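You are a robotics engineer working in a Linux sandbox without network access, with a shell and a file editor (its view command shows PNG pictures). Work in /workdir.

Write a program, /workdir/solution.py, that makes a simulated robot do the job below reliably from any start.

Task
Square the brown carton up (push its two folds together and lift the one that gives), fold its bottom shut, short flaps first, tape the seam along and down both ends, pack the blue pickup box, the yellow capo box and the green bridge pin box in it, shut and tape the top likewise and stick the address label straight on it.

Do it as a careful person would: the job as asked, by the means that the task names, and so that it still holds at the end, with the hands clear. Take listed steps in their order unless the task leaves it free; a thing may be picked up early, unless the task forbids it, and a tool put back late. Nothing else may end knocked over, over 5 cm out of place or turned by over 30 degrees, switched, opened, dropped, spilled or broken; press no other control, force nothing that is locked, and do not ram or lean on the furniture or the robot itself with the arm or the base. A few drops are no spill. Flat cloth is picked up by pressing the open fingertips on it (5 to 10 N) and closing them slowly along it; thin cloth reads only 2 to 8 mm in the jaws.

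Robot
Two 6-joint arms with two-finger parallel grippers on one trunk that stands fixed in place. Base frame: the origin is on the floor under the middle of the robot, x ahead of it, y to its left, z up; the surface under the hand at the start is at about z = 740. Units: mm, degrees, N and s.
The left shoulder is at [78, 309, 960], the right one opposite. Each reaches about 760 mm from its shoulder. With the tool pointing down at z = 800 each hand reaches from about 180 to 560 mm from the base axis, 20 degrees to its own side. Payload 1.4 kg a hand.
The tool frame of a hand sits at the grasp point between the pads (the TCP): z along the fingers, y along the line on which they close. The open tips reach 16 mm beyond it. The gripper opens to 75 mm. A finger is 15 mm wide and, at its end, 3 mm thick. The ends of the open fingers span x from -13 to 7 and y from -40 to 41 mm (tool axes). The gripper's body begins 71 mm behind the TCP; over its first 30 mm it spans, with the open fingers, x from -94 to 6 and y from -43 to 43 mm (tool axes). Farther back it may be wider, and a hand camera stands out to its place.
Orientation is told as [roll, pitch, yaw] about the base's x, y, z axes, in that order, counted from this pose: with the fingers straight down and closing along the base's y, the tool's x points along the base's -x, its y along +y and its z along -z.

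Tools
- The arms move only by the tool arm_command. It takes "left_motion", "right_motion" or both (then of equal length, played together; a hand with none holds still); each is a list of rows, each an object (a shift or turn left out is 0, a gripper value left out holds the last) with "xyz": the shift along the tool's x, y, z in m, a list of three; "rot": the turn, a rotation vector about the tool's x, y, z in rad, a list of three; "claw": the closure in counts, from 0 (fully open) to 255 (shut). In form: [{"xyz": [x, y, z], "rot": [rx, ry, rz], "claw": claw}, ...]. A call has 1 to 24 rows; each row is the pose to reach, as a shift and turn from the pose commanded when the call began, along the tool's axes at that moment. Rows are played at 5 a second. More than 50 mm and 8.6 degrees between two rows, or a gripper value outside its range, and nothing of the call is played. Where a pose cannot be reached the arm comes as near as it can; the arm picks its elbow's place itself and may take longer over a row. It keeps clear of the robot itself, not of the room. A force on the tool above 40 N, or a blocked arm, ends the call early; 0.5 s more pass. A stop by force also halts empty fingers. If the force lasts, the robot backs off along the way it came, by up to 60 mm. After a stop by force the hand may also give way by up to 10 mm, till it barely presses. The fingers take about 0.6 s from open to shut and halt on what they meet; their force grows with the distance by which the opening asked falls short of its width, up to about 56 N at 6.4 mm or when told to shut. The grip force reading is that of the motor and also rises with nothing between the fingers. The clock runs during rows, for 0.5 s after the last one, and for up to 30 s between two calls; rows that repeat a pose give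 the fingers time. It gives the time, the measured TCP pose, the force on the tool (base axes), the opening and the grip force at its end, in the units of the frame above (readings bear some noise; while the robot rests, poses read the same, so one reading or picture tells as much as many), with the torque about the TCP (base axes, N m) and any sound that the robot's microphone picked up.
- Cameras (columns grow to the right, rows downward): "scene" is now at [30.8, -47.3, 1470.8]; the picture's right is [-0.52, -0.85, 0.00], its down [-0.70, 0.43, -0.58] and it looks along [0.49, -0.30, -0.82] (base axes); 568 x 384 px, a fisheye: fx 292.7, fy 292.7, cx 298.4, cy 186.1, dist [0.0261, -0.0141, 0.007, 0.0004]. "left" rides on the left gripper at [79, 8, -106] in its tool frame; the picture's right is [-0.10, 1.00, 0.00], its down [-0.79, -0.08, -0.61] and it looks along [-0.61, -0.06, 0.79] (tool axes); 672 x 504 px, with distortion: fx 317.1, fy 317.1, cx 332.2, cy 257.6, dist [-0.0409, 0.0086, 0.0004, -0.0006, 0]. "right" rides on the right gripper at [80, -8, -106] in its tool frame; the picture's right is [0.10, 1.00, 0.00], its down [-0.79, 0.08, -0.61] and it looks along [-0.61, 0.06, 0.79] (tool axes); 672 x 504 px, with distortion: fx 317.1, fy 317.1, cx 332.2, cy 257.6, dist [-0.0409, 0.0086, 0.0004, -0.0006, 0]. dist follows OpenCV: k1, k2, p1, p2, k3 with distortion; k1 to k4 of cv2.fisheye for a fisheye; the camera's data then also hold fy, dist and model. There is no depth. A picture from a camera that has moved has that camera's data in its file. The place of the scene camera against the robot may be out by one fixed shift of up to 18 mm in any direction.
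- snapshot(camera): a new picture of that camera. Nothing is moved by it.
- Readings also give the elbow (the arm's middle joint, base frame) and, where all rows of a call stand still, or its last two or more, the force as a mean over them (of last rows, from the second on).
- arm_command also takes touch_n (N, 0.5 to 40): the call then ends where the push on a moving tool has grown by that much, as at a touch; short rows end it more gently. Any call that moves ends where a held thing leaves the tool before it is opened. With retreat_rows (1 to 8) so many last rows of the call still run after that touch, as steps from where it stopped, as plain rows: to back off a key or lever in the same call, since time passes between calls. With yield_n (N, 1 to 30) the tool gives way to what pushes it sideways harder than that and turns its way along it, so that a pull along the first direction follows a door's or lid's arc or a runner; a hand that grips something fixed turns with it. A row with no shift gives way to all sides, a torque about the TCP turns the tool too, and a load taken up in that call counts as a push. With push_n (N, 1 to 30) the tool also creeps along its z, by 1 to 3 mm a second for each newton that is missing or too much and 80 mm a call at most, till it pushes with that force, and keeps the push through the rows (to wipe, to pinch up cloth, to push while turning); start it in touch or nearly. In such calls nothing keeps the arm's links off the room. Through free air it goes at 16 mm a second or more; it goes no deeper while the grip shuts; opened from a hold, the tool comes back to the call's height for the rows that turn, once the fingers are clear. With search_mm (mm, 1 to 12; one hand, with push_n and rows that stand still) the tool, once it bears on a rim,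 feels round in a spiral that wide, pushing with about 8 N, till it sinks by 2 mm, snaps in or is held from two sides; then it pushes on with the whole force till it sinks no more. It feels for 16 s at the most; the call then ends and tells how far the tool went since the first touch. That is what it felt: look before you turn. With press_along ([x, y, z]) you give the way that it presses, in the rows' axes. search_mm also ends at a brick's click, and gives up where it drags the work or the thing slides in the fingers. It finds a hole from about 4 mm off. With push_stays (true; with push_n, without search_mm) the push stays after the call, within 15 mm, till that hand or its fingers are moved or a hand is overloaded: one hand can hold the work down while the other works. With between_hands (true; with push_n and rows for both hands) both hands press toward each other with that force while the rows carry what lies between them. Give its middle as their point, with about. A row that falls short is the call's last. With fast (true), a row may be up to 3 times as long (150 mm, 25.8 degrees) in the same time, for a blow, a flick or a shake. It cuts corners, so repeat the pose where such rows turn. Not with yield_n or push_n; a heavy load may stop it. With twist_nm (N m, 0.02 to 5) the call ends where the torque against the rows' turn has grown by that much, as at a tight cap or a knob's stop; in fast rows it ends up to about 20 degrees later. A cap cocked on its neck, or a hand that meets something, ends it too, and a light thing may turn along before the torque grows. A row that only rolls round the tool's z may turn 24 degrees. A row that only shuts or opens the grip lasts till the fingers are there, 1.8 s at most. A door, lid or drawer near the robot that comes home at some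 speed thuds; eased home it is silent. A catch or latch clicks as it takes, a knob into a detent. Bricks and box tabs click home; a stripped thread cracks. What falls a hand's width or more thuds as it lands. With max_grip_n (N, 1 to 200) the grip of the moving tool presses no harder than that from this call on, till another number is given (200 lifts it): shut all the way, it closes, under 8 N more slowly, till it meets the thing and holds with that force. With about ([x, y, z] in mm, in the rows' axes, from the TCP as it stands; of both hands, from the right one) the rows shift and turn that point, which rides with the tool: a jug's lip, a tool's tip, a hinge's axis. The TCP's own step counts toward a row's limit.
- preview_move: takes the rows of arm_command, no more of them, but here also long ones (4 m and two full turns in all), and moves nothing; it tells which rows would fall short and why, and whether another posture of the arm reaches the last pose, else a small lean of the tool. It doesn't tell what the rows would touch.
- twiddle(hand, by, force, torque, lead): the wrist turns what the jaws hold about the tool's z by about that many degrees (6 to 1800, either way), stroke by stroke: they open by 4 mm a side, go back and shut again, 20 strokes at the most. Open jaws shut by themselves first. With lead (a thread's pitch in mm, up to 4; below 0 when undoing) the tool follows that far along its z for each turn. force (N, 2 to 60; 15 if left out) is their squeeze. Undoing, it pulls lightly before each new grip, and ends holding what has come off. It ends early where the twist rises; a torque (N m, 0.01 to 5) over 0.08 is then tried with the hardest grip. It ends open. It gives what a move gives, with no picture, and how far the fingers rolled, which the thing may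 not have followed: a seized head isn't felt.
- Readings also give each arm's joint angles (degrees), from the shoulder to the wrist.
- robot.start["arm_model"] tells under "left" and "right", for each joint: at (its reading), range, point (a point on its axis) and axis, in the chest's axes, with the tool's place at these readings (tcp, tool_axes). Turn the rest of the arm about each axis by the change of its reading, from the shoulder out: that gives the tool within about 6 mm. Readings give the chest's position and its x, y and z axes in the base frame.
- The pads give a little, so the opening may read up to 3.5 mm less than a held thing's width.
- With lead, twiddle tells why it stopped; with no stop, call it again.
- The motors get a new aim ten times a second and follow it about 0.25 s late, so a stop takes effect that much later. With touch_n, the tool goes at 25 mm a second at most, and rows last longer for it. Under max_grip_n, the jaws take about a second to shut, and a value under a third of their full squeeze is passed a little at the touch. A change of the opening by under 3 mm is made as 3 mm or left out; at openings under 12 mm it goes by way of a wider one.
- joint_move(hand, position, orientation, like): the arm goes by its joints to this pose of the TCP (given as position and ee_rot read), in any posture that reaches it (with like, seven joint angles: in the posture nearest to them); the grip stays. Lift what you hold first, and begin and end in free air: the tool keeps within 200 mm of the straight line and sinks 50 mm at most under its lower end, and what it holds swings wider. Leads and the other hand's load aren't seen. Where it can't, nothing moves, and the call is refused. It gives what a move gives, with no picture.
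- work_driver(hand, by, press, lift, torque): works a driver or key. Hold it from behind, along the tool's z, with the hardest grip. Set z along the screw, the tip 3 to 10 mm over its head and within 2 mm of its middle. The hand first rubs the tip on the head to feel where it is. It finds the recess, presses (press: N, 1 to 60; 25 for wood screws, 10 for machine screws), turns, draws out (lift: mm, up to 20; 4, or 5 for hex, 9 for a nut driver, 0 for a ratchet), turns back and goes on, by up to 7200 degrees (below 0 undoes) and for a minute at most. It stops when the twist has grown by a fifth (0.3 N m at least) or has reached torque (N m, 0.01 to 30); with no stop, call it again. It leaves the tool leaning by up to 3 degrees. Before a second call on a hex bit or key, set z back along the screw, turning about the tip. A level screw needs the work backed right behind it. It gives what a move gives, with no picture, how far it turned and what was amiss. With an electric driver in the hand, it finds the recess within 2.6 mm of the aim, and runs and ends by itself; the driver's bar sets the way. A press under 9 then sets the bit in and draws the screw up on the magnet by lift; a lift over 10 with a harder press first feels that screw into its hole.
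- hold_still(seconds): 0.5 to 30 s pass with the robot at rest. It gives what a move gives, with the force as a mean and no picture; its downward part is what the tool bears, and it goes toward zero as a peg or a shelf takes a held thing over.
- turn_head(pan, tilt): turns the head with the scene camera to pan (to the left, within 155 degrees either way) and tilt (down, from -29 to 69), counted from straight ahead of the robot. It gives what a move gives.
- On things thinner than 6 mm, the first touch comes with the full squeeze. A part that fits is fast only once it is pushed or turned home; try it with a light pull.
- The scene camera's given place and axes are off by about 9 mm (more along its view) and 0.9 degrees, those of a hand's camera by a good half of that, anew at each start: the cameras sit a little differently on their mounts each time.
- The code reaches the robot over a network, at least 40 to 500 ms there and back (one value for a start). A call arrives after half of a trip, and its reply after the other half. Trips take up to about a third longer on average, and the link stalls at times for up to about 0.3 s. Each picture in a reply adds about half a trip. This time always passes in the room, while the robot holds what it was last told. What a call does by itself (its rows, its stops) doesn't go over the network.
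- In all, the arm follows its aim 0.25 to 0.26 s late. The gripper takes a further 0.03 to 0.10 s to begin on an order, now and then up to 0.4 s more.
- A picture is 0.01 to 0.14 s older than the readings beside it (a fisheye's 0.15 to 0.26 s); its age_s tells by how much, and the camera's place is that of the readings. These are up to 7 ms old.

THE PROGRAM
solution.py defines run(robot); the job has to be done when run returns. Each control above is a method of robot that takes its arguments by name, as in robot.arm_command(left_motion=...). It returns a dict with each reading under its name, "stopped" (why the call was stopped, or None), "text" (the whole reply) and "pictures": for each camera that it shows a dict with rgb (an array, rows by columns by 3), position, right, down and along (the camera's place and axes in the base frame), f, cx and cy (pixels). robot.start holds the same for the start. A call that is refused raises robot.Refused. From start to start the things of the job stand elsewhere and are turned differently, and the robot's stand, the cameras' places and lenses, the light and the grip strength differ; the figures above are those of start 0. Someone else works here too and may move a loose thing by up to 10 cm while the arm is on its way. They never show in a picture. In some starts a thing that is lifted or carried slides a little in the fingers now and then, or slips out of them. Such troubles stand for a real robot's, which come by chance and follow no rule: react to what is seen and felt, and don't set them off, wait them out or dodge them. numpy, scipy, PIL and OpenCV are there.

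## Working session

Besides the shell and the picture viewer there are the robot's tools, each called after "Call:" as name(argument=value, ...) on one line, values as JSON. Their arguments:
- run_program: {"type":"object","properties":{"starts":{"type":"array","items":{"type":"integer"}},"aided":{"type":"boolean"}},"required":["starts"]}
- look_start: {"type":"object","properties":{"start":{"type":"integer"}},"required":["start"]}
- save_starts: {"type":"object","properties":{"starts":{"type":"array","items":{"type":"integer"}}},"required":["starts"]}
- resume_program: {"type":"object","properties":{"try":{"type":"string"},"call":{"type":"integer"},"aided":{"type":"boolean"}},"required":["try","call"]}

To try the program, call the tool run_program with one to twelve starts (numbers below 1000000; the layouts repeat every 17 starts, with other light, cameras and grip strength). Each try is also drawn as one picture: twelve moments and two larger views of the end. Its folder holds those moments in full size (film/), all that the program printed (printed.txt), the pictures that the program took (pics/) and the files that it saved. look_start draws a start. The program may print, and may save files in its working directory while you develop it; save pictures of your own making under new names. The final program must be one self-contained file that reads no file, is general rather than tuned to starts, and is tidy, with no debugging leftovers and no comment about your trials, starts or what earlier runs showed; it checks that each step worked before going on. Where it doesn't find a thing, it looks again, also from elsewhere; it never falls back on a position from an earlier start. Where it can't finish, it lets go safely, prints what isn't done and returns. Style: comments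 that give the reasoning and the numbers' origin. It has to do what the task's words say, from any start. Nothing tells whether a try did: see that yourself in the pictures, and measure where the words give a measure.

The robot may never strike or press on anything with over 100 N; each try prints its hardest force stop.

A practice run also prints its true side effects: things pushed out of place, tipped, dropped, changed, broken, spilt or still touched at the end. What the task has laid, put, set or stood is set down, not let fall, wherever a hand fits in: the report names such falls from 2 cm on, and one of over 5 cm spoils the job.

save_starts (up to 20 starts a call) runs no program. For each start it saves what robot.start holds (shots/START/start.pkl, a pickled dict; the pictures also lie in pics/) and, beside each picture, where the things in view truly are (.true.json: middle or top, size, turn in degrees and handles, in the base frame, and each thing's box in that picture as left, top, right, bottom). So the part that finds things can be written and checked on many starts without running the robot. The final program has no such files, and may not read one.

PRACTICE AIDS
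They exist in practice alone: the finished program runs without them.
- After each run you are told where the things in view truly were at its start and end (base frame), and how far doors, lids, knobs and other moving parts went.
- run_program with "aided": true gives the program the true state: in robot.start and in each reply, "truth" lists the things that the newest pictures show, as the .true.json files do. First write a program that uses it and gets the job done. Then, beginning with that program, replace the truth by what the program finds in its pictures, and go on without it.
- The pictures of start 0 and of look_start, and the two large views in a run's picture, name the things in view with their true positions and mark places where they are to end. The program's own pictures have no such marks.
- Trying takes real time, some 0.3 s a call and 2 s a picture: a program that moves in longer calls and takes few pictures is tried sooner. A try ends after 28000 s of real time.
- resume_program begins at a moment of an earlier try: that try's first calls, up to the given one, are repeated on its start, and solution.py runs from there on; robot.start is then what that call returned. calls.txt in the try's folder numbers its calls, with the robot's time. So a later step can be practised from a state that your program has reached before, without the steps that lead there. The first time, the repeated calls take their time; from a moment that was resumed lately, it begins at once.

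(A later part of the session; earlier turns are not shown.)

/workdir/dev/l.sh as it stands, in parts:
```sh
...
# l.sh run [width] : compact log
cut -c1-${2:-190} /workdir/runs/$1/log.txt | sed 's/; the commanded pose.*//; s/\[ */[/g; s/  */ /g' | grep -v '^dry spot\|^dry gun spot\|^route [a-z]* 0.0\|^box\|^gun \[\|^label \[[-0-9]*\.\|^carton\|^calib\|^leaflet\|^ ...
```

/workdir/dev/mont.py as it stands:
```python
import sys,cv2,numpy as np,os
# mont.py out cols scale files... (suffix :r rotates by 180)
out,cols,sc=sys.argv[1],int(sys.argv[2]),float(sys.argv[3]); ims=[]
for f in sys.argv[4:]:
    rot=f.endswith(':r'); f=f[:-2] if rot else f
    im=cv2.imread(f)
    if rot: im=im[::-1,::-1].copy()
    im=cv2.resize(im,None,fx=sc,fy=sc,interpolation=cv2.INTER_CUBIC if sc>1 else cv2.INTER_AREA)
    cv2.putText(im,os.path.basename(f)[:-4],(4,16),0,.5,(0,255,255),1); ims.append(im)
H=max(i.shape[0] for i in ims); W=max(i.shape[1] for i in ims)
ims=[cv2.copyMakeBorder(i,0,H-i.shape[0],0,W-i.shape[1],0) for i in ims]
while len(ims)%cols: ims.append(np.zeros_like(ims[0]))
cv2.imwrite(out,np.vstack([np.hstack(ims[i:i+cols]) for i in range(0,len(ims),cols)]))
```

Call:
run_program(starts=[7,10,0,1,6,8,9,13], aided=true)

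```text
start 7: the program ran to its end; ended at 429 s after 229 calls; force stops 1, the hardest at 40 N; side effects: none; picture: runs/102_start7/film.png
truly, at the start (base frame, mm): brown carton middle [533.0, -175.0, 742.0], turned -90.0 degrees; blue pickup box middle [392.0, 131.0, 758.0], turned -91.0 degrees; brown carton inside top [488.0, -175.0, 818.0], turned -90.0 degrees; yellow capo box middle [533.0, 129.0, 754.0], turned 176.0 degrees; green bridge pin box middle [631.0, 43.0, 753.0], turned 80.0 degrees; address label middle [728.0, 50.0, 815.0], turned -90.0 degrees; brown carton left bottom flap middle [448.0, -140.0, 748.0], turned to 0.0 degrees (shut 90.0, open 0.0); brown carton front bottom flap middle [444.0, -175.0, 742.0], turned to 0.0 degrees (shut 90.0, open 0.0); knurled brass nut middle [406.0, 250.0, 756.0], turned -90.0 degrees; chrome dome knob middle [460.0, 240.0, 749.0], turned -90.0 degrees; knurled brass nut middle [406.0, 300.0, 756.0], turned -90.0 degrees; brown carton back bottom flap middle [444.0, -325.0, 751.0], turned to 0.0 degrees (shut 90.0, open 0.0); nut rail middle [406.0, 300.0, 747.0], turned -90.0 degrees; brown carton left wall middle [533.0, -140.0, 748.0], turned to 2.0 degrees (shut 90.0, open 0.0); new potentiometer middle [513.0, 231.0, 758.0], turned -90.0 degrees; chrome dome knob middle [460.0, 300.0, 749.0], turned -90.0 degrees
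truly, at the end (base frame, mm): brown carton middle [532.0, -175.0, 746.0], turned -89.0 degrees; blue pickup box middle [392.0, 131.0, 758.0], turned -91.0 degrees; brown carton inside top [487.0, -178.0, 823.0], turned -89.0 degrees; yellow capo box middle [533.0, 129.0, 754.0], turned 176.0 degrees; green bridge pin box middle [539.0, 65.0, 753.0], turned 80.0 degrees; address label middle [728.0, 50.0, 815.0], turned -90.0 degrees; brown carton back bottom flap middle [445.0, -326.0, 750.0], turned to 0.1 degrees (shut 90.0, open 0.0); knurled brass nut middle [406.0, 250.0, 756.0], turned -90.0 degrees; knurled brass nut middle [406.0, 300.0, 756.0], turned -90.0 degrees; chrome dome knob middle [460.0, 240.0, 749.0], turned -90.0 degrees; brown carton front bottom flap middle [443.0, -176.0, 746.0], turned to 0.3 degrees (shut 90.0, open 0.0); brown carton back wall middle [534.0, -325.0, 750.0], turned to 178.0 degrees (shut 90.0, open 0.0); nut rail middle [406.0, 300.0, 747.0], turned -90.0 degrees; brown carton left bottom flap middle [446.0, -141.0, 754.0], turned to -0.2 degrees (shut 90.0, open 0.0); knurled brass nut middle [406.0, 350.0, 756.0], turned -90.0 degrees; chrome dome knob middle [460.0, 300.0, 749.0], turned -90.0 degrees
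truly, parts that move: brown carton left bottom flap turns from 90 (shut) to 0 (open) degrees: 0 at the start, -0.2 to 0.1 on the way, -0.2 at the end; brown carton front bottom flap turns from 90 (shut) to 0 (open) degrees: 0 at the start, 0 to 0.3 on the way, 0.3 at the end; brown carton back bottom flap turns from 90 (shut) to 0 (open) degrees: 0 at the start, 0 to 0.1 on the way, 0.1 at the end; brown carton left wall turns from 90 (shut) to 0 (open) degrees: 2 at the start, 2 to 2 on the way, 2 at the end; brown carton left top flap turns from 90 (shut) to 0 (open) degrees: 0 at the start, 0 to 0 on the way, 0 at the end; brown carton right bottom flap turns from 90 (shut) to 0 (open) degrees: -0 at the start, -0 to -0 on the way, 0 at the end; brown carton front top flap turns from 90 (shut) to 0 (open) degrees: 0 at the start, 0 to 0.2 on the way, 0.2 at the end; brown carton back wall turns from 90 (shut) to 0 (open) degrees: 178 at the start, 178 to 178 on the way, 178 at the end

start 10: the program ran to its end; ended at 452 s after 228 calls; force stops 0; side effects: none; picture: runs/102_start10/film.png
truly, at the start (base frame, mm): brown carton middle [533.0, -158.0, 742.0], turned -113.0 degrees; blue pickup box middle [406.0, 75.0, 758.0], turned -62.0 degrees; brown carton inside top [492.0, -140.0, 818.0], turned -113.0 degrees; yellow capo box middle [536.0, 53.0, 754.0], turned 124.0 degrees; green bridge pin box middle [639.0, 43.0, 753.0], turned 71.0 degrees; address label middle [728.0, 29.0, 815.0], turned -95.0 degrees; brown carton back bottom flap middle [393.0, -261.0, 751.0], turned to 0.0 degrees (shut 90.0, open 0.0); knurled brass nut middle [406.0, 300.0, 756.0], turned -90.0 degrees; brown carton back wall middle [475.0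, -296.0, 751.0], turned to 178.0 degrees (shut 90.0, open 0.0); brown carton front bottom flap middle [451.0, -123.0, 742.0], turned to 0.0 degrees (shut 90.0, open 0.0); chrome dome knob middle [460.0, 310.0, 749.0], turned -90.0 degrees; knurled brass nut middle [406.0, 250.0, 756.0], turned -90.0 degrees; brown carton left bottom flap middle [469.0, -92.0, 748.0], turned to 0.0 degrees (shut 90.0, open 0.0); nut rail middle [406.0, 250.0, 747.0], turned -90.0 degrees; new potentiometer middle [513.0, 317.0, 758.0], turned -90.0 degrees; chrome dome knob middle [460.0, 250.0, 749.0], turned -90.0 degrees
truly, at the end (base frame, mm): brown carton middle [534.0, -157.0, 742.0], turned -113.0 degrees; blue pickup box middle [406.0, 75.0, 758.0], turned -62.0 degrees; brown carton inside top [493.0, -139.0, 818.0], turned -113.0 degrees; yellow capo box middle [536.0, 53.0, 754.0], turned 124.0 degrees; green bridge pin box middle [639.0, 43.0, 753.0], turned 71.0 degrees; address label middle [728.0, 29.0, 815.0], turned -95.0 degrees; brown carton right bottom flap middle [382.0, -293.0, 744.0], turned to 0.1 degrees (shut 90.0, open 0.0); brown carton back bottom flap middle [393.0, -259.0, 751.0], turned to 0.0 degrees (shut 90.0, open 0.0); knurled brass nut middle [406.0, 200.0, 756.0], turned -90.0 degrees; brown carton back wall middle [474.0, -294.0, 751.0], turned to 178.0 degrees (shut 90.0, open 0.0); knurled brass nut middle [406.0, 250.0, 756.0], turned -90.0 degrees; nut rail middle [406.0, 250.0, 747.0], turned -90.0 degrees; chrome dome knob middle [460.0, 190.0, 749.0], turned -90.0 degrees; knurled brass nut middle [406.0, 300.0, 756.0], turned -90.0 degrees; chrome dome knob middle [460.0, 250.0, 749.0], turned -90.0 degrees; new potentiometer middle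 [513.0, 181.0, 758.0], turned -90.0 degrees
truly, parts that move: brown carton back bottom flap turns from 90 (shut) to 0 (open) degrees: 0 at the start, 0 to 0 on the way, 0 at the end; brown carton back wall turns from 90 (shut) to 0 (open) degrees: 178 at the start, 178 to 178 on the way, 178 at the end; brown carton front bottom flap turns from 90 (shut) to 0 (open) degrees: 0 at the start, 0 to 0.2 on the way, 0.2 at the end; brown carton left bottom flap turns from 90 (shut) to 0 (open) degrees: 0 at the start, 0 to 0 on the way, 0 at the end; brown carton left wall turns from 90 (shut) to 0 (open) degrees: 2 at the start, 2 to 2 on the way, 2 at the end; brown carton right bottom flap turns from 90 (shut) to 0 (open) degrees: -0 at the start, -0 to 0.1 on the way, 0.1 at the end; brown carton back top flap turns from 90 (shut) to 0 (open) degrees: 0 at the start, 0 to 0.5 on the way, 0.5 at the end; brown carton right wall turns from 90 (shut) to 0 (open) degrees: 2 at the start, 2 to 2 on the way, 2 at the end

start 0: the program ran to its end; ended at 250 s after 137 calls; force stops 0; side effects: none; picture: runs/102_start0/film.png
truly, at the start (base frame, mm): brown carton middle [316.0, -141.0, 742.0], turned -73.0 degrees; blue pickup box middle [301.0, 97.0, 758.0], turned 33.0 degrees; brown carton inside top [274.0, -154.0, 818.0], turned -73.0 degrees; yellow capo box middle [437.0, 114.0, 754.0], turned 108.0 degrees; green bridge pin box middle [465.0, 1.0, 753.0], turned -165.0 degrees; address label middle [571.0, 99.0, 815.0], turned -75.0 degrees; knurled brass nut middle [256.0, 350.0, 756.0], turned -90.0 degrees; chrome dome knob middle [310.0, 360.0, 749.0], turned -90.0 degrees; brown carton left wall middle [306.0, -107.0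, 748.0], turned to 2.0 degrees (shut 90.0, open 0.0); brown carton left bottom flap middle [225.0, -132.0, 748.0], turned to 0.0 degrees (shut 90.0, open 0.0); brown carton front bottom flap middle [232.0, -167.0, 742.0], turned to 0.0 degrees (shut 90.0, open 0.0); new potentiometer middle [363.0, 367.0, 758.0], turned -90.0 degrees; knurled brass nut middle [256.0, 300.0, 756.0], turned -90.0 degrees; chrome dome knob middle [310.0, 300.0, 749.0], turned -90.0 degrees; brown carton back wall middle [361.0, -284.0, 751.0], turned to 178.0 degrees (shut 90.0, open 0.0); brown carton left top flap middle [387.0, -82.0, 748.0], turned to 0.0 degrees (shut 90.0, open 0.0)
truly, at the end (base frame, mm): brown carton middle [316.0, -141.0, 742.0], turned -73.0 degrees; blue pickup box middle [301.0, 97.0, 758.0], turned 33.0 degrees; brown carton inside top [274.0, -154.0, 818.0], turned -73.0 degrees; yellow capo box middle [437.0, 114.0, 754.0], turned 108.0 degrees; green bridge pin box middle [465.0, 1.0, 753.0], turned -165.0 degrees; address label middle [571.0, 99.0, 815.0], turned -75.0 degrees; brown carton back bottom flap middle [276.0, -310.0, 751.0], turned to 0.0 degrees (shut 90.0, open 0.0); brown carton back wall middle [361.0, -284.0, 751.0], turned to 178.0 degrees (shut 90.0, open 0.0); knurled brass nut middle [256.0, 250.0, 756.0], turned -90.0 degrees; chrome dome knob middle [310.0, 240.0, 749.0], turned -90.0 degrees; brown carton back top flap middle [446.0, -257.0, 751.0], turned to 0.0 degrees (shut 90.0, open 0.0); new potentiometer middle [363.0, 231.0, 758.0], turned -90.0 degrees; brown carton front bottom flap middle [232.0, -167.0, 742.0], turned to 0.0 degrees (shut 90.0, open 0.0); knurled brass nut middle [256.0, 300.0, 756.0], turned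 -90.0 degrees; cream coil cover middle [422.0, 230.0, 749.0], turned -90.0 degrees; chrome dome knob middle [310.0, 300.0, 749.0], turned -90.0 degrees
truly, parts that move: brown carton left wall turns from 90 (shut) to 0 (open) degrees: 2 at the start, 2 to 2 on the way, 2 at the end; brown carton left bottom flap turns from 90 (shut) to 0 (open) degrees: 0 at the start, 0 to 0 on the way, 0 at the end; brown carton front bottom flap turns from 90 (shut) to 0 (open) degrees: 0 at the start, 0 to 0 on the way, 0 at the end; brown carton back wall turns from 90 (shut) to 0 (open) degrees: 178 at the start, 178 to 178 on the way, 178 at the end; brown carton left top flap turns from 90 (shut) to 0 (open) degrees: 0 at the start, 0 to 0 on the way, 0 at the end; brown carton back bottom flap turns from 90 (shut) to 0 (open) degrees: 0 at the start, 0 to 0 on the way, 0 at the end; brown carton front top flap turns from 90 (shut) to 0 (open) degrees: 0 at the start, 0 to 0 on the way, 0 at the end; brown carton back top flap turns from 90 (shut) to 0 (open) degrees: 0 at the start, 0 to 0 on the way, 0 at the end

start 1: the program ran to its end; ended at 407 s after 230 calls; force stops 1, the hardest at 40 N; side effects: none; picture: runs/102_start1/film.png
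truly, at the start (base frame, mm): blue pickup box middle [223.0, 50.0, 758.0], turned -92.0 degrees; brown carton inside top [325.0, -210.0, 818.0], turned -93.0 degrees; yellow capo box middle [308.0, 50.0, 754.0], turned -89.0 degrees; green bridge pin box middle [411.0, 80.0, 753.0], turned -6.0 degrees; address label middle [528.0, 50.0, 815.0], turned -90.0 degrees; new potentiometer middle [313.0, 367.0, 758.0], turned -90.0 degrees; chrome dome knob middle [260.0, 360.0, 749.0], turned -90.0 degrees; knurled brass nut middle [206.0, 350.0, 756.0], turned -90.0 degrees; bare single coil middle [372.0, 345.0, 749.0], turned -90.0 degrees; new potentiometer middle [313.0, 299.0, 758.0], turned -90.0 degrees; chrome dome knob middle [260.0, 300.0, 749.0], turned -90.0 degrees; knurled brass nut middle [206.0, 300.0, 756.0], turned -90.0 degrees; brown carton front bottom flap middle [281.0, -207.0, 742.0], turned to 0.0 degrees (shut 90.0, open 0.0); brown carton left bottom flap middle [287.0, -172.0, 748.0], turned to 0.0 degrees (shut 90.0, open 0.0); brown carton left wall middle [372.0, -177.0, 748.0], turned to 2.0 degrees (shut 90.0, open 0.0); nut rail middle [206.0, 300.0, 747.0], turned -90.0 degrees
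truly, at the end (base frame, mm): brown carton middle [369.0, -212.0, 742.0], turned -93.0 degrees; blue pickup box middle [223.0, 50.0, 758.0], turned -92.0 degrees; brown carton inside top [325.0, -210.0, 818.0], turned -93.0 degrees; yellow capo box middle [308.0, 50.0, 754.0], turned -89.0 degrees; green bridge pin box middle [411.0, 80.0, 753.0], turned -6.0 degrees; address label middle [528.0, 50.0, 815.0], turned -90.0 degrees; brown carton back bottom flap middle [272.0, -357.0, 751.0], turned to 0.0 degrees (shut 90.0, open 0.0); brown carton back wall middle [361.0, -362.0, 751.0], turned to 178.0 degrees (shut 90.0, open 0.0); brown carton back top flap middle [449.0, -367.0, 751.0], turned to 0.5 degrees (shut 90.0, open 0.0); brown carton front bottom flap middle [281.0, -207.0, 742.0], turned to 0.0 degrees (shut 90.0, open 0.0); new potentiometer middle [313.0, 231.0, 758.0], turned -90.0 degrees; chrome dome knob middle [260.0, 240.0, 749.0], turned -90.0 degrees; brown carton left bottom flap middle [287.0, -172.0, 748.0], turned to 0.0 degrees (shut 90.0, open 0.0); cream coil cover middle [372.0, 230.0, 749.0], turned -90.0 degrees; knurled brass nut middle [206.0, 250.0, 756.0], turned -90.0 degrees; brown carton left wall middle [371.0, -177.0, 748.0], turned to 2.0 degrees (shut 90.0, open 0.0)
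truly, parts that move: brown carton front bottom flap turns from 90 (shut) to 0 (open) degrees: 0 at the start, 0 to 0 on the way, 0 at the end; brown carton left bottom flap turns from 90 (shut) to 0 (open) degrees: 0 at the start, 0 to 0 on the way, 0 at the end; brown carton left wall turns from 90 (shut) to 0 (open) degrees: 2 at the start, 2 to 2 on the way, 2 at the end; brown carton back bottom flap turns from 90 (shut) to 0 (open) degrees: 0 at the start, 0 to 0 on the way, 0 at the end; brown carton back wall turns from 90 (shut) to 0 (open) degrees: 178 at the start, 178 to 178 on the way, 178 at the end; brown carton left top flap turns from 90 (shut) to 0 (open) degrees: 0 at the start, 0 to 0 on the way, 0 at the end; brown carton front top flap turns from 90 (shut) to 0 (open) degrees: 0 at the start, 0 to 0 on the way, 0 at the end; brown carton back top flap turns from 90 (shut) to 0 (open) degrees: 0 at the start, 0 to 0.5 on the way, 0.5 at the end

start 6: the program ran to its end; ended at 252 s after 145 calls; force stops 0; side effects: tuner block was pushed out of place; picture: runs/102_start6/film.png
truly, at the start (base frame, mm): brown carton middle [501.0, -102.0, 742.0], turned -91.0 degrees; blue pickup box middle [381.0, 182.0, 758.0], turned 156.0 degrees; brown carton inside top [457.0, -102.0, 818.0], turned -91.0 degrees; yellow capo box middle [551.0, 184.0, 754.0], turned -86.0 degrees; green bridge pin box middle [416.0, 75.0, 753.0], turned -168.0 degrees; address label middle [628.0, 100.0, 815.0], turned -90.0 degrees; brown carton front bottom flap middle [412.0, -101.0, 742.0], turned to 0.0 degrees (shut 90.0, open 0.0); brown carton left bottom flap middle [417.0, -66.0, 748.0], turned to 0.0 degrees (shut 90.0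, open 0.0); brown carton back bottom flap middle [410.0, -251.0, 751.0], turned to 0.0 degrees (shut 90.0, open 0.0); knurled brass nut middle [306.0, 400.0, 756.0], turned -90.0 degrees; knurled brass nut middle [306.0, 350.0, 756.0], turned -90.0 degrees; chrome dome knob middle [360.0, 410.0, 749.0], turned -90.0 degrees; brown carton left wall middle [502.0, -67.0, 748.0], turned to 2.0 degrees (shut 90.0, open 0.0); nut rail middle [306.0, 350.0, 747.0], turned -90.0 degrees; chrome dome knob middle [360.0, 350.0, 749.0], turned -90.0 degrees; knurled brass nut middle [306.0, 300.0, 756.0], turned -90.0 degrees
truly, at the end (base frame, mm): brown carton middle [500.0, -85.0, 742.0], turned -89.0 degrees; blue pickup box middle [381.0, 182.0, 758.0], turned 156.0 degrees; brown carton inside top [456.0, -86.0, 818.0], turned -89.0 degrees; yellow capo box middle [551.0, 184.0, 754.0], turned -86.0 degrees; green bridge pin box middle [416.0, 75.0, 753.0], turned -168.0 degrees; address label middle [628.0, 100.0, 815.0], turned -90.0 degrees; red tape gun middle [311.0, -508.0, 781.0], turned -1.0 degrees; brown carton right bottom flap middle [418.0, -271.0, 744.0], turned to -0.0 degrees (shut 90.0, open 0.0); brown carton back bottom flap middle [413.0, -236.0, 751.0], turned to 0.0 degrees (shut 90.0, open 0.0); knurled brass nut middle [306.0, 300.0, 756.0], turned -90.0 degrees; chrome dome knob middle [360.0, 290.0, 749.0], turned -90.0 degrees; new potentiometer middle [413.0, 281.0, 758.0], turned -90.0 degrees; brown carton back wall middle [502.0, -235.0, 751.0], turned to 178.0 degrees (shut 90.0, open 0.0); knurled brass nut middle [306.0, 350.0, 756.0], turned -90.0 degrees; brown carton left bottom flap middle [415.0, -51.0, 748.0], turned to 0.0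 degrees (shut 90.0, open 0.0); nut rail middle [306.0, 350.0, 747.0], turned -90.0 degrees
truly, parts that move: brown carton front bottom flap turns from 90 (shut) to 0 (open) degrees: 0 at the start, 0 to 0 on the way, 0 at the end; brown carton left bottom flap turns from 90 (shut) to 0 (open) degrees: 0 at the start, 0 to 0 on the way, 0 at the end; brown carton back bottom flap turns from 90 (shut) to 0 (open) degrees: 0 at the start, 0 to 0 on the way, 0 at the end; brown carton left wall turns from 90 (shut) to 0 (open) degrees: 2 at the start, 2 to 2 on the way, 2 at the end; brown carton left top flap turns from 90 (shut) to 0 (open) degrees: 0 at the start, 0 to 0 on the way, 0 at the end; brown carton front top flap turns from 90 (shut) to 0 (open) degrees: 0 at the start, 0 to 0 on the way, 0 at the end; brown carton back wall turns from 90 (shut) to 0 (open) degrees: 178 at the start, 178 to 178 on the way, 178 at the end; brown carton right bottom flap turns from 90 (shut) to 0 (open) degrees: -0 at the start, -0 to -0 on the way, -0 at the end

start 8: the program ran to its end; ended at 441 s after 230 calls; force stops 1, the hardest at 40 N; side effects: none; picture: runs/102_start8/film.png
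truly, at the start (base frame, mm): brown carton middle [323.0, -242.0, 742.0], turned -78.0 degrees; blue pickup box middle [277.0, -5.0, 758.0], turned -31.0 degrees; brown carton inside top [279.0, -251.0, 818.0], turned -78.0 degrees; yellow capo box middle [439.0, 60.0, 754.0], turned 36.0 degrees; green bridge pin box middle [404.0, -56.0, 753.0], turned -5.0 degrees; address label middle [569.0, 25.0, 815.0], turned -92.0 degrees; new potentiometer middle [313.0, 317.0, 758.0], turned -90.0 degrees; brown carton left bottom flap middle [232.0, -225.0, 748.0], turned to 0.0 degrees (shut 90.0, open 0.0); brown carton front bottom flap middle [236.0, -260.0, 742.0], turned to 0.0 degrees (shut 90.0, open 0.0); chrome dome knob middle [260.0, 310.0, 749.0], turned -90.0 degrees; brown carton left wall middle [316.0, -208.0, 748.0], turned to 2.0 degrees (shut 90.0, open 0.0); bare single coil middle [372.0, 295.0, 749.0], turned -90.0 degrees; knurled brass nut middle [206.0, 300.0, 756.0], turned -90.0 degrees; new potentiometer middle [313.0, 249.0, 758.0], turned -90.0 degrees; brown carton back bottom flap middle [266.0, -407.0, 751.0], turned to 0.0 degrees (shut 90.0, open 0.0); brown carton back wall middle [353.0, -389.0, 751.0], turned to 178.0 degrees (shut 90.0, open 0.0)
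truly, at the end (base frame, mm): brown carton middle [321.0, -241.0, 742.0], turned -78.0 degrees; blue pickup box middle [277.0, -5.0, 758.0], turned -31.0 degrees; brown carton inside top [277.0, -251.0, 819.0], turned -78.0 degrees; yellow capo box middle [439.0, 60.0, 754.0], turned 36.0 degrees; green bridge pin box middle [404.0, -56.0, 753.0], turned -5.0 degrees; address label middle [569.0, 25.0, 815.0], turned -92.0 degrees; brown carton back bottom flap middle [265.0, -406.0, 751.0], turned to 0.0 degrees (shut 90.0, open 0.0); brown carton back wall middle [352.0, -388.0, 751.0], turned to 178.0 degrees (shut 90.0, open 0.0); brown carton front bottom flap middle [234.0, -260.0, 742.0], turned to -0.0 degrees (shut 90.0, open 0.0); brown carton back top flap middle [438.0, -370.0, 751.0], turned to 0.0 degrees (shut 90.0, open 0.0); brown carton left bottom flap middle [230.0, -225.0, 748.0], turned to 0.1 degrees (shut 90.0, open 0.0); new potentiometer middle [313.0, 181.0, 758.0], turned -90.0 degrees; brown carton left wall middle [313.0, -207.0, 748.0], turned to 2.0 degrees (shut 90.0, open 0.0); chrome dome knob middle [260.0, 190.0, 749.0], turned -90.0 degrees; cream coil cover middle [372.0, 180.0, 749.0], turned -90.0 degrees; knurled brass nut middle [206.0, 200.0, 756.0], turned -90.0 degrees
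truly, parts that move: brown carton left bottom flap turns from 90 (shut) to 0 (open) degrees: 0 at the start, 0 to 0.1 on the way, 0.1 at the end; brown carton front bottom flap turns from 90 (shut) to 0 (open) degrees: 0 at the start, 0 to 0 on the way, -0 at the end; brown carton left wall turns from 90 (shut) to 0 (open) degrees: 2 at the start, 2 to 2 on the way, 2 at the end; brown carton back bottom flap turns from 90 (shut) to 0 (open) degrees: 0 at the start, 0 to 0 on the way, 0 at the end; brown carton back wall turns from 90 (shut) to 0 (open) degrees: 178 at the start, 178 to 178 on the way, 178 at the end; brown carton left top flap turns from 90 (shut) to 0 (open) degrees: 0 at the start, 0 to 0 on the way, 0 at the end; brown carton front top flap turns from 90 (shut) to 0 (open) degrees: 0 at the start, 0 to 0 on the way, -0 at the end; brown carton back top flap turns from 90 (shut) to 0 (open) degrees: 0 at the start, 0 to 0 on the way, 0 at the end

start 9: the program ran to its end; ended at 273 s after 133 calls; force stops 0; side effects: none; picture: runs/102_start9/film.png
truly, at the start (base frame, mm): brown carton middle [299.0, -197.0, 742.0], turned -92.0 degrees; blue pickup box middle [211.0, -10.0, 758.0], turned 137.0 degrees; brown carton inside top [254.0, -196.0, 818.0], turned -92.0 degrees; yellow capo box middle [297.0, 115.0, 754.0], turned -56.0 degrees; green bridge pin box middle [393.0, 60.0, 753.0], turned -94.0 degrees; address label middle [541.0, 80.0, 815.0], turned -86.0 degrees; brown carton back wall middle [294.0, -347.0, 751.0], turned to 178.0 degrees (shut 90.0, open 0.0); brown carton left wall middle [300.0, -162.0, 748.0], turned to 2.0 degrees (shut 90.0, open 0.0); brown carton back bottom flap middle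 [206.0, -344.0, 751.0], turned to 0.0 degrees (shut 90.0, open 0.0); brown carton front bottom flap middle [210.0, -194.0, 742.0], turned to 0.0 degrees (shut 90.0, open 0.0); brown carton back top flap middle [383.0, -349.0, 751.0], turned to 0.0 degrees (shut 90.0, open 0.0); brown carton front top flap middle [388.0, -199.0, 742.0], turned to 0.0 degrees (shut 90.0, open 0.0); brown carton left bottom flap middle [215.0, -159.0, 748.0], turned to 0.0 degrees (shut 90.0, open 0.0); brown carton left top flap middle [385.0, -164.0, 748.0], turned to 0.0 degrees (shut 90.0, open 0.0); new potentiometer middle [313.0, 231.0, 758.0], turned -90.0 degrees; cream coil cover middle [372.0, 230.0, 749.0], turned -90.0 degrees
truly, at the end (base frame, mm): brown carton middle [299.0, -197.0, 742.0], turned -92.0 degrees; blue pickup box middle [211.0, -10.0, 758.0], turned 137.0 degrees; brown carton inside top [254.0, -196.0, 818.0], turned -92.0 degrees; yellow capo box middle [297.0, 115.0, 754.0], turned -56.0 degrees; green bridge pin box middle [393.0, 60.0, 753.0], turned -94.0 degrees; address label middle [541.0, 80.0, 815.0], turned -86.0 degrees; brown carton back wall middle [294.0, -347.0, 751.0], turned to 178.0 degrees (shut 90.0, open 0.0); brown carton back bottom flap middle [206.0, -344.0, 751.0], turned to 0.0 degrees (shut 90.0, open 0.0); brown carton back top flap middle [383.0, -349.0, 751.0], turned to 0.0 degrees (shut 90.0, open 0.0); new potentiometer middle [313.0, 231.0, 758.0], turned -90.0 degrees; chrome dome knob middle [260.0, 240.0, 749.0], turned -90.0 degrees; brown carton front bottom flap middle [210.0, -194.0, 742.0], turned to 0.0 degrees (shut 90.0, open 0.0); cream coil cover middle [372.0, 230.0, 749.0], turned -90.0 degrees;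 knurled brass nut middle [206.0, 250.0, 756.0], turned -90.0 degrees; brown carton left wall middle [300.0, -162.0, 748.0], turned to 2.0 degrees (shut 90.0, open 0.0); brown carton front top flap middle [388.0, -199.0, 742.0], turned to 0.0 degrees (shut 90.0, open 0.0)
truly, parts that move: brown carton back wall turns from 90 (shut) to 0 (open) degrees: 178 at the start, 178 to 178 on the way, 178 at the end; brown carton left wall turns from 90 (shut) to 0 (open) degrees: 2 at the start, 2 to 2 on the way, 2 at the end; brown carton back bottom flap turns from 90 (shut) to 0 (open) degrees: 0 at the start, 0 to 0 on the way, 0 at the end; brown carton front bottom flap turns from 90 (shut) to 0 (open) degrees: 0 at the start, 0 to 0 on the way, 0 at the end; brown carton back top flap turns from 90 (shut) to 0 (open) degrees: 0 at the start, 0 to 0 on the way, 0 at the end; brown carton front top flap turns from 90 (shut) to 0 (open) degrees: 0 at the start, 0 to 0 on the way, 0 at the end; brown carton left bottom flap turns from 90 (shut) to 0 (open) degrees: 0 at the start, 0 to 0 on the way, 0 at the end; brown carton left top flap turns from 90 (shut) to 0 (open) degrees: 0 at the start, 0 to 0 on the way, 0 at the end

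start 13: the program ran to its end; ended at 265 s after 133 calls; force stops 0; side effects: none; picture: runs/102_start13/film.png
truly, at the start (base frame, mm): brown carton middle [409.0, -154.0, 742.0], turned -91.0 degrees; blue pickup box middle [358.0, 119.0, 758.0], turned 36.0 degrees; brown carton inside top [365.0, -153.0, 818.0], turned -91.0 degrees; yellow capo box middle [583.0, -3.0, 754.0], turned -87.0 degrees; green bridge pin box middle [501.0, 22.0, 753.0], turned -139.0 degrees; address label middle [693.0, 100.0, 815.0], turned -56.0 degrees; brown carton front bottom flap middle [320.0, -152.0, 742.0], turned to 0.0 degrees (shut 90.0, open 0.0); brown carton back bottom flap middle [317.0, -302.0, 751.0], turned to 0.0 degrees (shut 90.0, open 0.0); brown carton left bottom flap middle [325.0, -117.0, 748.0], turned to 0.0 degrees (shut 90.0, open 0.0); brown carton back wall middle [406.0, -304.0, 751.0], turned to 178.0 degrees (shut 90.0, open 0.0); brown carton left wall middle [410.0, -119.0, 748.0], turned to 2.0 degrees (shut 90.0, open 0.0); knurled brass nut middle [356.0, 400.0, 756.0], turned -90.0 degrees; knurled brass nut middle [356.0, 350.0, 756.0], turned -90.0 degrees; nut rail middle [356.0, 350.0, 747.0], turned -90.0 degrees; chrome dome knob middle [410.0, 410.0, 749.0], turned -90.0 degrees; knurled brass nut middle [356.0, 300.0, 756.0], turned -90.0 degrees
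truly, at the end (base frame, mm): brown carton middle [409.0, -154.0, 742.0], turned -91.0 degrees; blue pickup box middle [358.0, 119.0, 758.0], turned 36.0 degrees; brown carton inside top [365.0, -153.0, 818.0], turned -91.0 degrees; yellow capo box middle [583.0, -3.0, 754.0], turned -87.0 degrees; green bridge pin box middle [501.0, 22.0, 753.0], turned -139.0 degrees; address label middle [693.0, 100.0, 815.0], turned -56.0 degrees; brown carton back bottom flap middle [317.0, -302.0, 751.0], turned to 0.0 degrees (shut 90.0, open 0.0); brown carton back wall middle [406.0, -304.0, 751.0], turned to 178.0 degrees (shut 90.0, open 0.0); brown carton back top flap middle [495.0, -306.0, 751.0], turned to 0.0 degrees (shut 90.0, open 0.0); brown carton front bottom flap middle [320.0, -152.0, 742.0], turned to 0.0 degrees (shut 90.0, open 0.0); knurled brass nut middle [356.0, 300.0, 756.0], turned -90.0 degrees; brown carton left bottom flap middle [325.0, -117.0, 748.0], turned to 0.0 degrees (shut 90.0, open 0.0); chrome dome knob middle [410.0, 290.0, 749.0], turned -90.0 degrees; knurled brass nut middle [356.0, 350.0, 756.0], turned -90.0 degrees; brown carton left wall middle [410.0, -119.0, 748.0], turned to 2.0 degrees (shut 90.0, open 0.0); new potentiometer middle [463.0, 281.0, 758.0], turned -90.0 degrees
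truly, parts that move: brown carton front bottom flap turns from 90 (shut) to 0 (open) degrees: 0 at the start, 0 to 0 on the way, 0 at the end; brown carton back bottom flap turns from 90 (shut) to 0 (open) degrees: 0 at the start, 0 to 0 on the way, 0 at the end; brown carton left bottom flap turns from 90 (shut) to 0 (open) degrees: 0 at the start, 0 to 0 on the way, 0 at the end; brown carton back wall turns from 90 (shut) to 0 (open) degrees: 178 at the start, 178 to 178 on the way, 178 at the end; brown carton left wall turns from 90 (shut) to 0 (open) degrees: 2 at the start, 2 to 2 on the way, 2 at the end; brown carton left top flap turns from 90 (shut) to 0 (open) degrees: 0 at the start, 0 to 0 on the way, 0 at the end; brown carton front top flap turns from 90 (shut) to 0 (open) degrees: 0 at the start, 0 to 0 on the way, 0 at the end; brown carton back top flap turns from 90 (shut) to 0 (open) degrees: 0 at the start, 0 to 0 on the way, 0 at the end
```

```bash
cd /workdir; for s in 7 10 0 1 6 8 9 13; do echo "# $s"; grep -E "^(DROP|HOOKED|END|stop)|TROUBLE|STOP|^GUN" runs/102_start$s/log.txt | sed 's/; the commanded.*//; s/stopped in row//; s/ (the readings.*//; s/  */ /g' | awk '/^GUN/{g=$0; if(f){print; f=0}; next} {print} /^DROP/{f=1}' | cut -c1-125; done
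```

```text
# 7
HOOKED [536 64 753] 79.49076288285231 [35. 21. 13.]
88 STOP 1 (right hand): the force on the tool passed its limit at 40 N
88 TROUBLE 1 (right hand): the force on the tool passed its limit at 40 N
DROP 0.37 1 [520 -512 839] x [ 0.1 1. -0.1] z [-0.7 0.1 0.7]
GUN [559 -557 769] yaw 69.0 tilt 0 age 1 | mine [560 -559 770] 68
DROP 0.62 -1 [556 -453 904] x [-0.3 0.8 -0.5] z [-0.9 -0.1 0.4]
GUN [662 -446 774] yaw 140.0 tilt 7 age 1 | mine [429 -622 773] 15
213 TROUBLE the gun is not where it was
223 TROUBLE the gun is not where it was
END
# 10
48 TROUBLE no way to reach behind the green bridge pin box
HOOKED [639 37 753] 70.11120700840873 [35. 21. 13.]
DROP 0.37 1 [571 -499 839] x [ 0.1 1. -0. ] z [-0.6 0. 0.8]
GUN [628 -539 769] yaw 84.0 tilt 0 age 1 | mine [632 -542 768] 84
DROP 0.62 -1 [581 -436 903] x [-0.4 0.8 -0.5] z [-0.9 -0.2 0.4]
GUN [680 -435 769] yaw 111.0 tilt 0 age 1 | mine [683 -435 770] 111
193 TROUBLE no way to move the gun
200 TROUBLE no way to move the gun
208 TROUBLE no way to move the gun
215 TROUBLE no way to move the gun
224 TROUBLE no way to move the gun
END
# 0
DROP 0.28 -1 [477 -560 864] x [0.3 0.9 0.1] z [-0.5 0.1 0.8]
GUN [514 -615 782] yaw 58.0 tilt 13 age 1 | mine [426 -582 774] 22
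110 TROUBLE the gun is not where it was
120 TROUBLE the gun is not where it was
131 TROUBLE the gun is not where it was
END
# 1
82 STOP 1 (right hand): the force on the tool passed its limit at 40 N
82 TROUBLE 1 (right hand): the force on the tool passed its limit at 40 N
DROP 0.34 -1 [351 -575 866] x [ 0.3 0.9 -0.1] z [-0.6 0.3 0.8]
GUN [403 -629 769] yaw 56.0 tilt 0 age 1 | mine [405 -632 770] 57
DROP 0.59 1 [484 -511 851] x [-0.3 0.8 -0.4] z [-0.9 -0.1 0.5]
GUN [558 -544 769] yaw 132.0 tilt 0 age 1 | mine [560 -545 771] 132
196 TROUBLE no way to move the gun
203 TROUBLE no way to move the gun
210 TROUBLE no way to move the gun
217 TROUBLE no way to move the gun
225 TROUBLE no way to move the gun
END
# 6
DROP 0.31 1 [440 -536 839] x [0.3 1. 0. ] z [-0.6 0.1 0.8]
GUN [490 -578 769] yaw 73.0 tilt 0 age 1 | mine [491 -581 773] 73
DROP 0.56 -1 [473 -525 893] x [-0.2 0.9 -0.4] z [-0.9 0. 0.5]
GUN [303 -510 781] yaw -1.0 tilt 90 age 0 | mine [360 -581 775] 8
END
# 8
DROP 0.28 -1 [294 -601 864] x [0.7 0.7 0.1] z [-0.4 0.3 0.9]
GUN [293 -678 769] yaw 36.0 tilt 0 age 1 | mine [294 -689 770] 37
119 STOP 1 (right hand): the force on the tool passed its limit at 40 N
119 TROUBLE 1 (right hand): the force on the tool passed its limit at 40 N
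DROP 0.53 1 [363 -572 846] x [ 0.1 0.9 -0.3] z [-0.8 0.3 0.6]
GUN [397 -638 769] yaw 71.0 tilt 0 age 1 | mine [399 -641 771] 72
DROP 0.73 -1 [437 -513 920] x [-0.3 0.1 -0.9] z [-0.9 -0.2 0.3]
GUN [506 -502 824] yaw 179.0 tilt 90 age 0 | mine [284 -663 771] 171
222 TROUBLE the gun is not where it was
END
# 9
DROP 0.28 -1 [442 -589 864] x [0.4 0.9 0.1] z [-0.5 0.1 0.8]
GUN [476 -627 784] yaw 53.0 tilt 15 age 1 | mine [419 -582 774] 17
106 TROUBLE the gun is not where it was
116 TROUBLE the gun is not where it was
127 TROUBLE the gun is not where it was
END
# 13
DROP 0.34 -1 [548 -512 865] x [ 0. 1. -0.] z [-0.6 0. 0.8]
GUN [575 -549 783] yaw 81.0 tilt 14 age 1 | mine [537 -514 771] 34
106 TROUBLE the gun is not where it was
116 TROUBLE the gun is not where it was
127 TROUBLE the gun is not where it was
END
```

```bash
cd /workdir && for p in "7 84 89" "1 78 83" "8 116 120"; do set -- $p; awk -v a=$2 -v b=$3 '$1>=a && $1<=b' runs/102_start$1/trace.txt | cut -c1-130; echo; done; grep -B3 "^48 TROUBLE" runs/102_start10/log.txt | grep choose | cut -c1-200; grep -h "choose move the gun" runs/102_start{7,1,8,6}/log.txt | cut -c1-170 | head; f() { ls runs/102_start$1/v*r.jpg | tail -$2 | head -1; }; python3 dev/mont.py tmp/m.png 2 0.8 $(f 0 1) $(f 13 1) $(f 6 1) $(f 8 1)
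```

```text
84 r tip [400 -648 749] err [4 1 7] 1d want [0 0 0] F [0 -1 -2] read [2 1 4] w22 lag18 |
85 r tip [400 -648 749] err [4 0 7] 1d want [0 0 0] F [0 -1 -2] read [1 1 6] w22 lag25 |
86 r tip [400 -648 749] err [3 0 7] 1d want [0 0 0] F [0 0 -2] read [0 3 9] w22 lag32 |
87 r tip [400 -648 749] err [3 0 6] 1d want [0 0 0] F [0 0 -2] read [1 3 11] w22 lag38 |
88 r tip [400 -648 749] err [1 -4 -4] 1d want [0 0 0] F [0 1 1] read [0 -2 0] w50 lag29 |
89 l tip [291 116 1072] err [0 0 0] 0d want [0 0 0] F [0 0 0] read [0 0 0] w0 lag0 |

78 r tip [162 -635 749] err [2 -3 3] 1d want [0 0 0] F [0 0 -1] read [2 -1 5] w22 lag16 |
79 r tip [162 -635 749] err [2 -2 3] 1d want [0 0 0] F [0 0 -2] read [2 0 4] w22 lag19 |
80 r tip [162 -635 749] err [1 -2 3] 1d want [0 0 0] F [0 0 -2] read [2 1 6] w22 lag23 |
81 r tip [162 -635 749] err [1 -2 3] 1d want [0 0 0] F [0 0 -2] read [2 -1 8] w22 lag27 |
82 r tip [162 -635 749] err [-2 4 -4] 1d want [0 0 0] F [0 0 2] read [0 0 1] w50 lag18 |
83 l tip [290 118 1073] err [0 0 0] 0d want [0 0 0] F [0 0 0] read [-1 0 0] w75 lag0 |

116 r tip [134 -619 748] err [2 -6 4] 1d want [0 0 0] F [0 0 -3] read [0 -2 11] w22 lag33 |
117 r tip [134 -619 748] err [3 -5 4] 1d want [0 0 0] F [0 0 -2] read [-1 -3 12] w22 lag39 |
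118 r tip [134 -619 748] err [2 -4 4] 1d want [0 0 0] F [0 0 -2] read [1 -1 13] w22 lag45 |
119 r tip [134 -619 748] err [0 5 -2] 1d want [0 0 0] F [0 0 1] read [2 -1 0] w44 lag34 |
120 l tip [292 118 1073] err [0 0 0] 0d want [0 0 0] F [0 0 0] read [0 0 0] w75 lag0 |

choose reach behind the green bridge pin box NONE
choose move the gun 1.0 [np.False_, -185, 0, -24, 0] 
choose move the gun 0.94 [np.False_, -205, 0, -36, -24] 
choose move the gun 1.0 [np.False_, -185, 0, -24, 0] 
choose move the gun 1.0 [np.False_, -185, 0, -24, 0] 
choose move the gun 1.0 [np.False_, -185, 180, 0, 0] 
choose move the gun 1.0 [np.False_, -230, 0, 0, 0] 
choose move the gun 1.0 [np.False_, -185, 180, 12, 0] 
choose move the gun NONE
choose move the gun NONE
choose move the gun NONE
```

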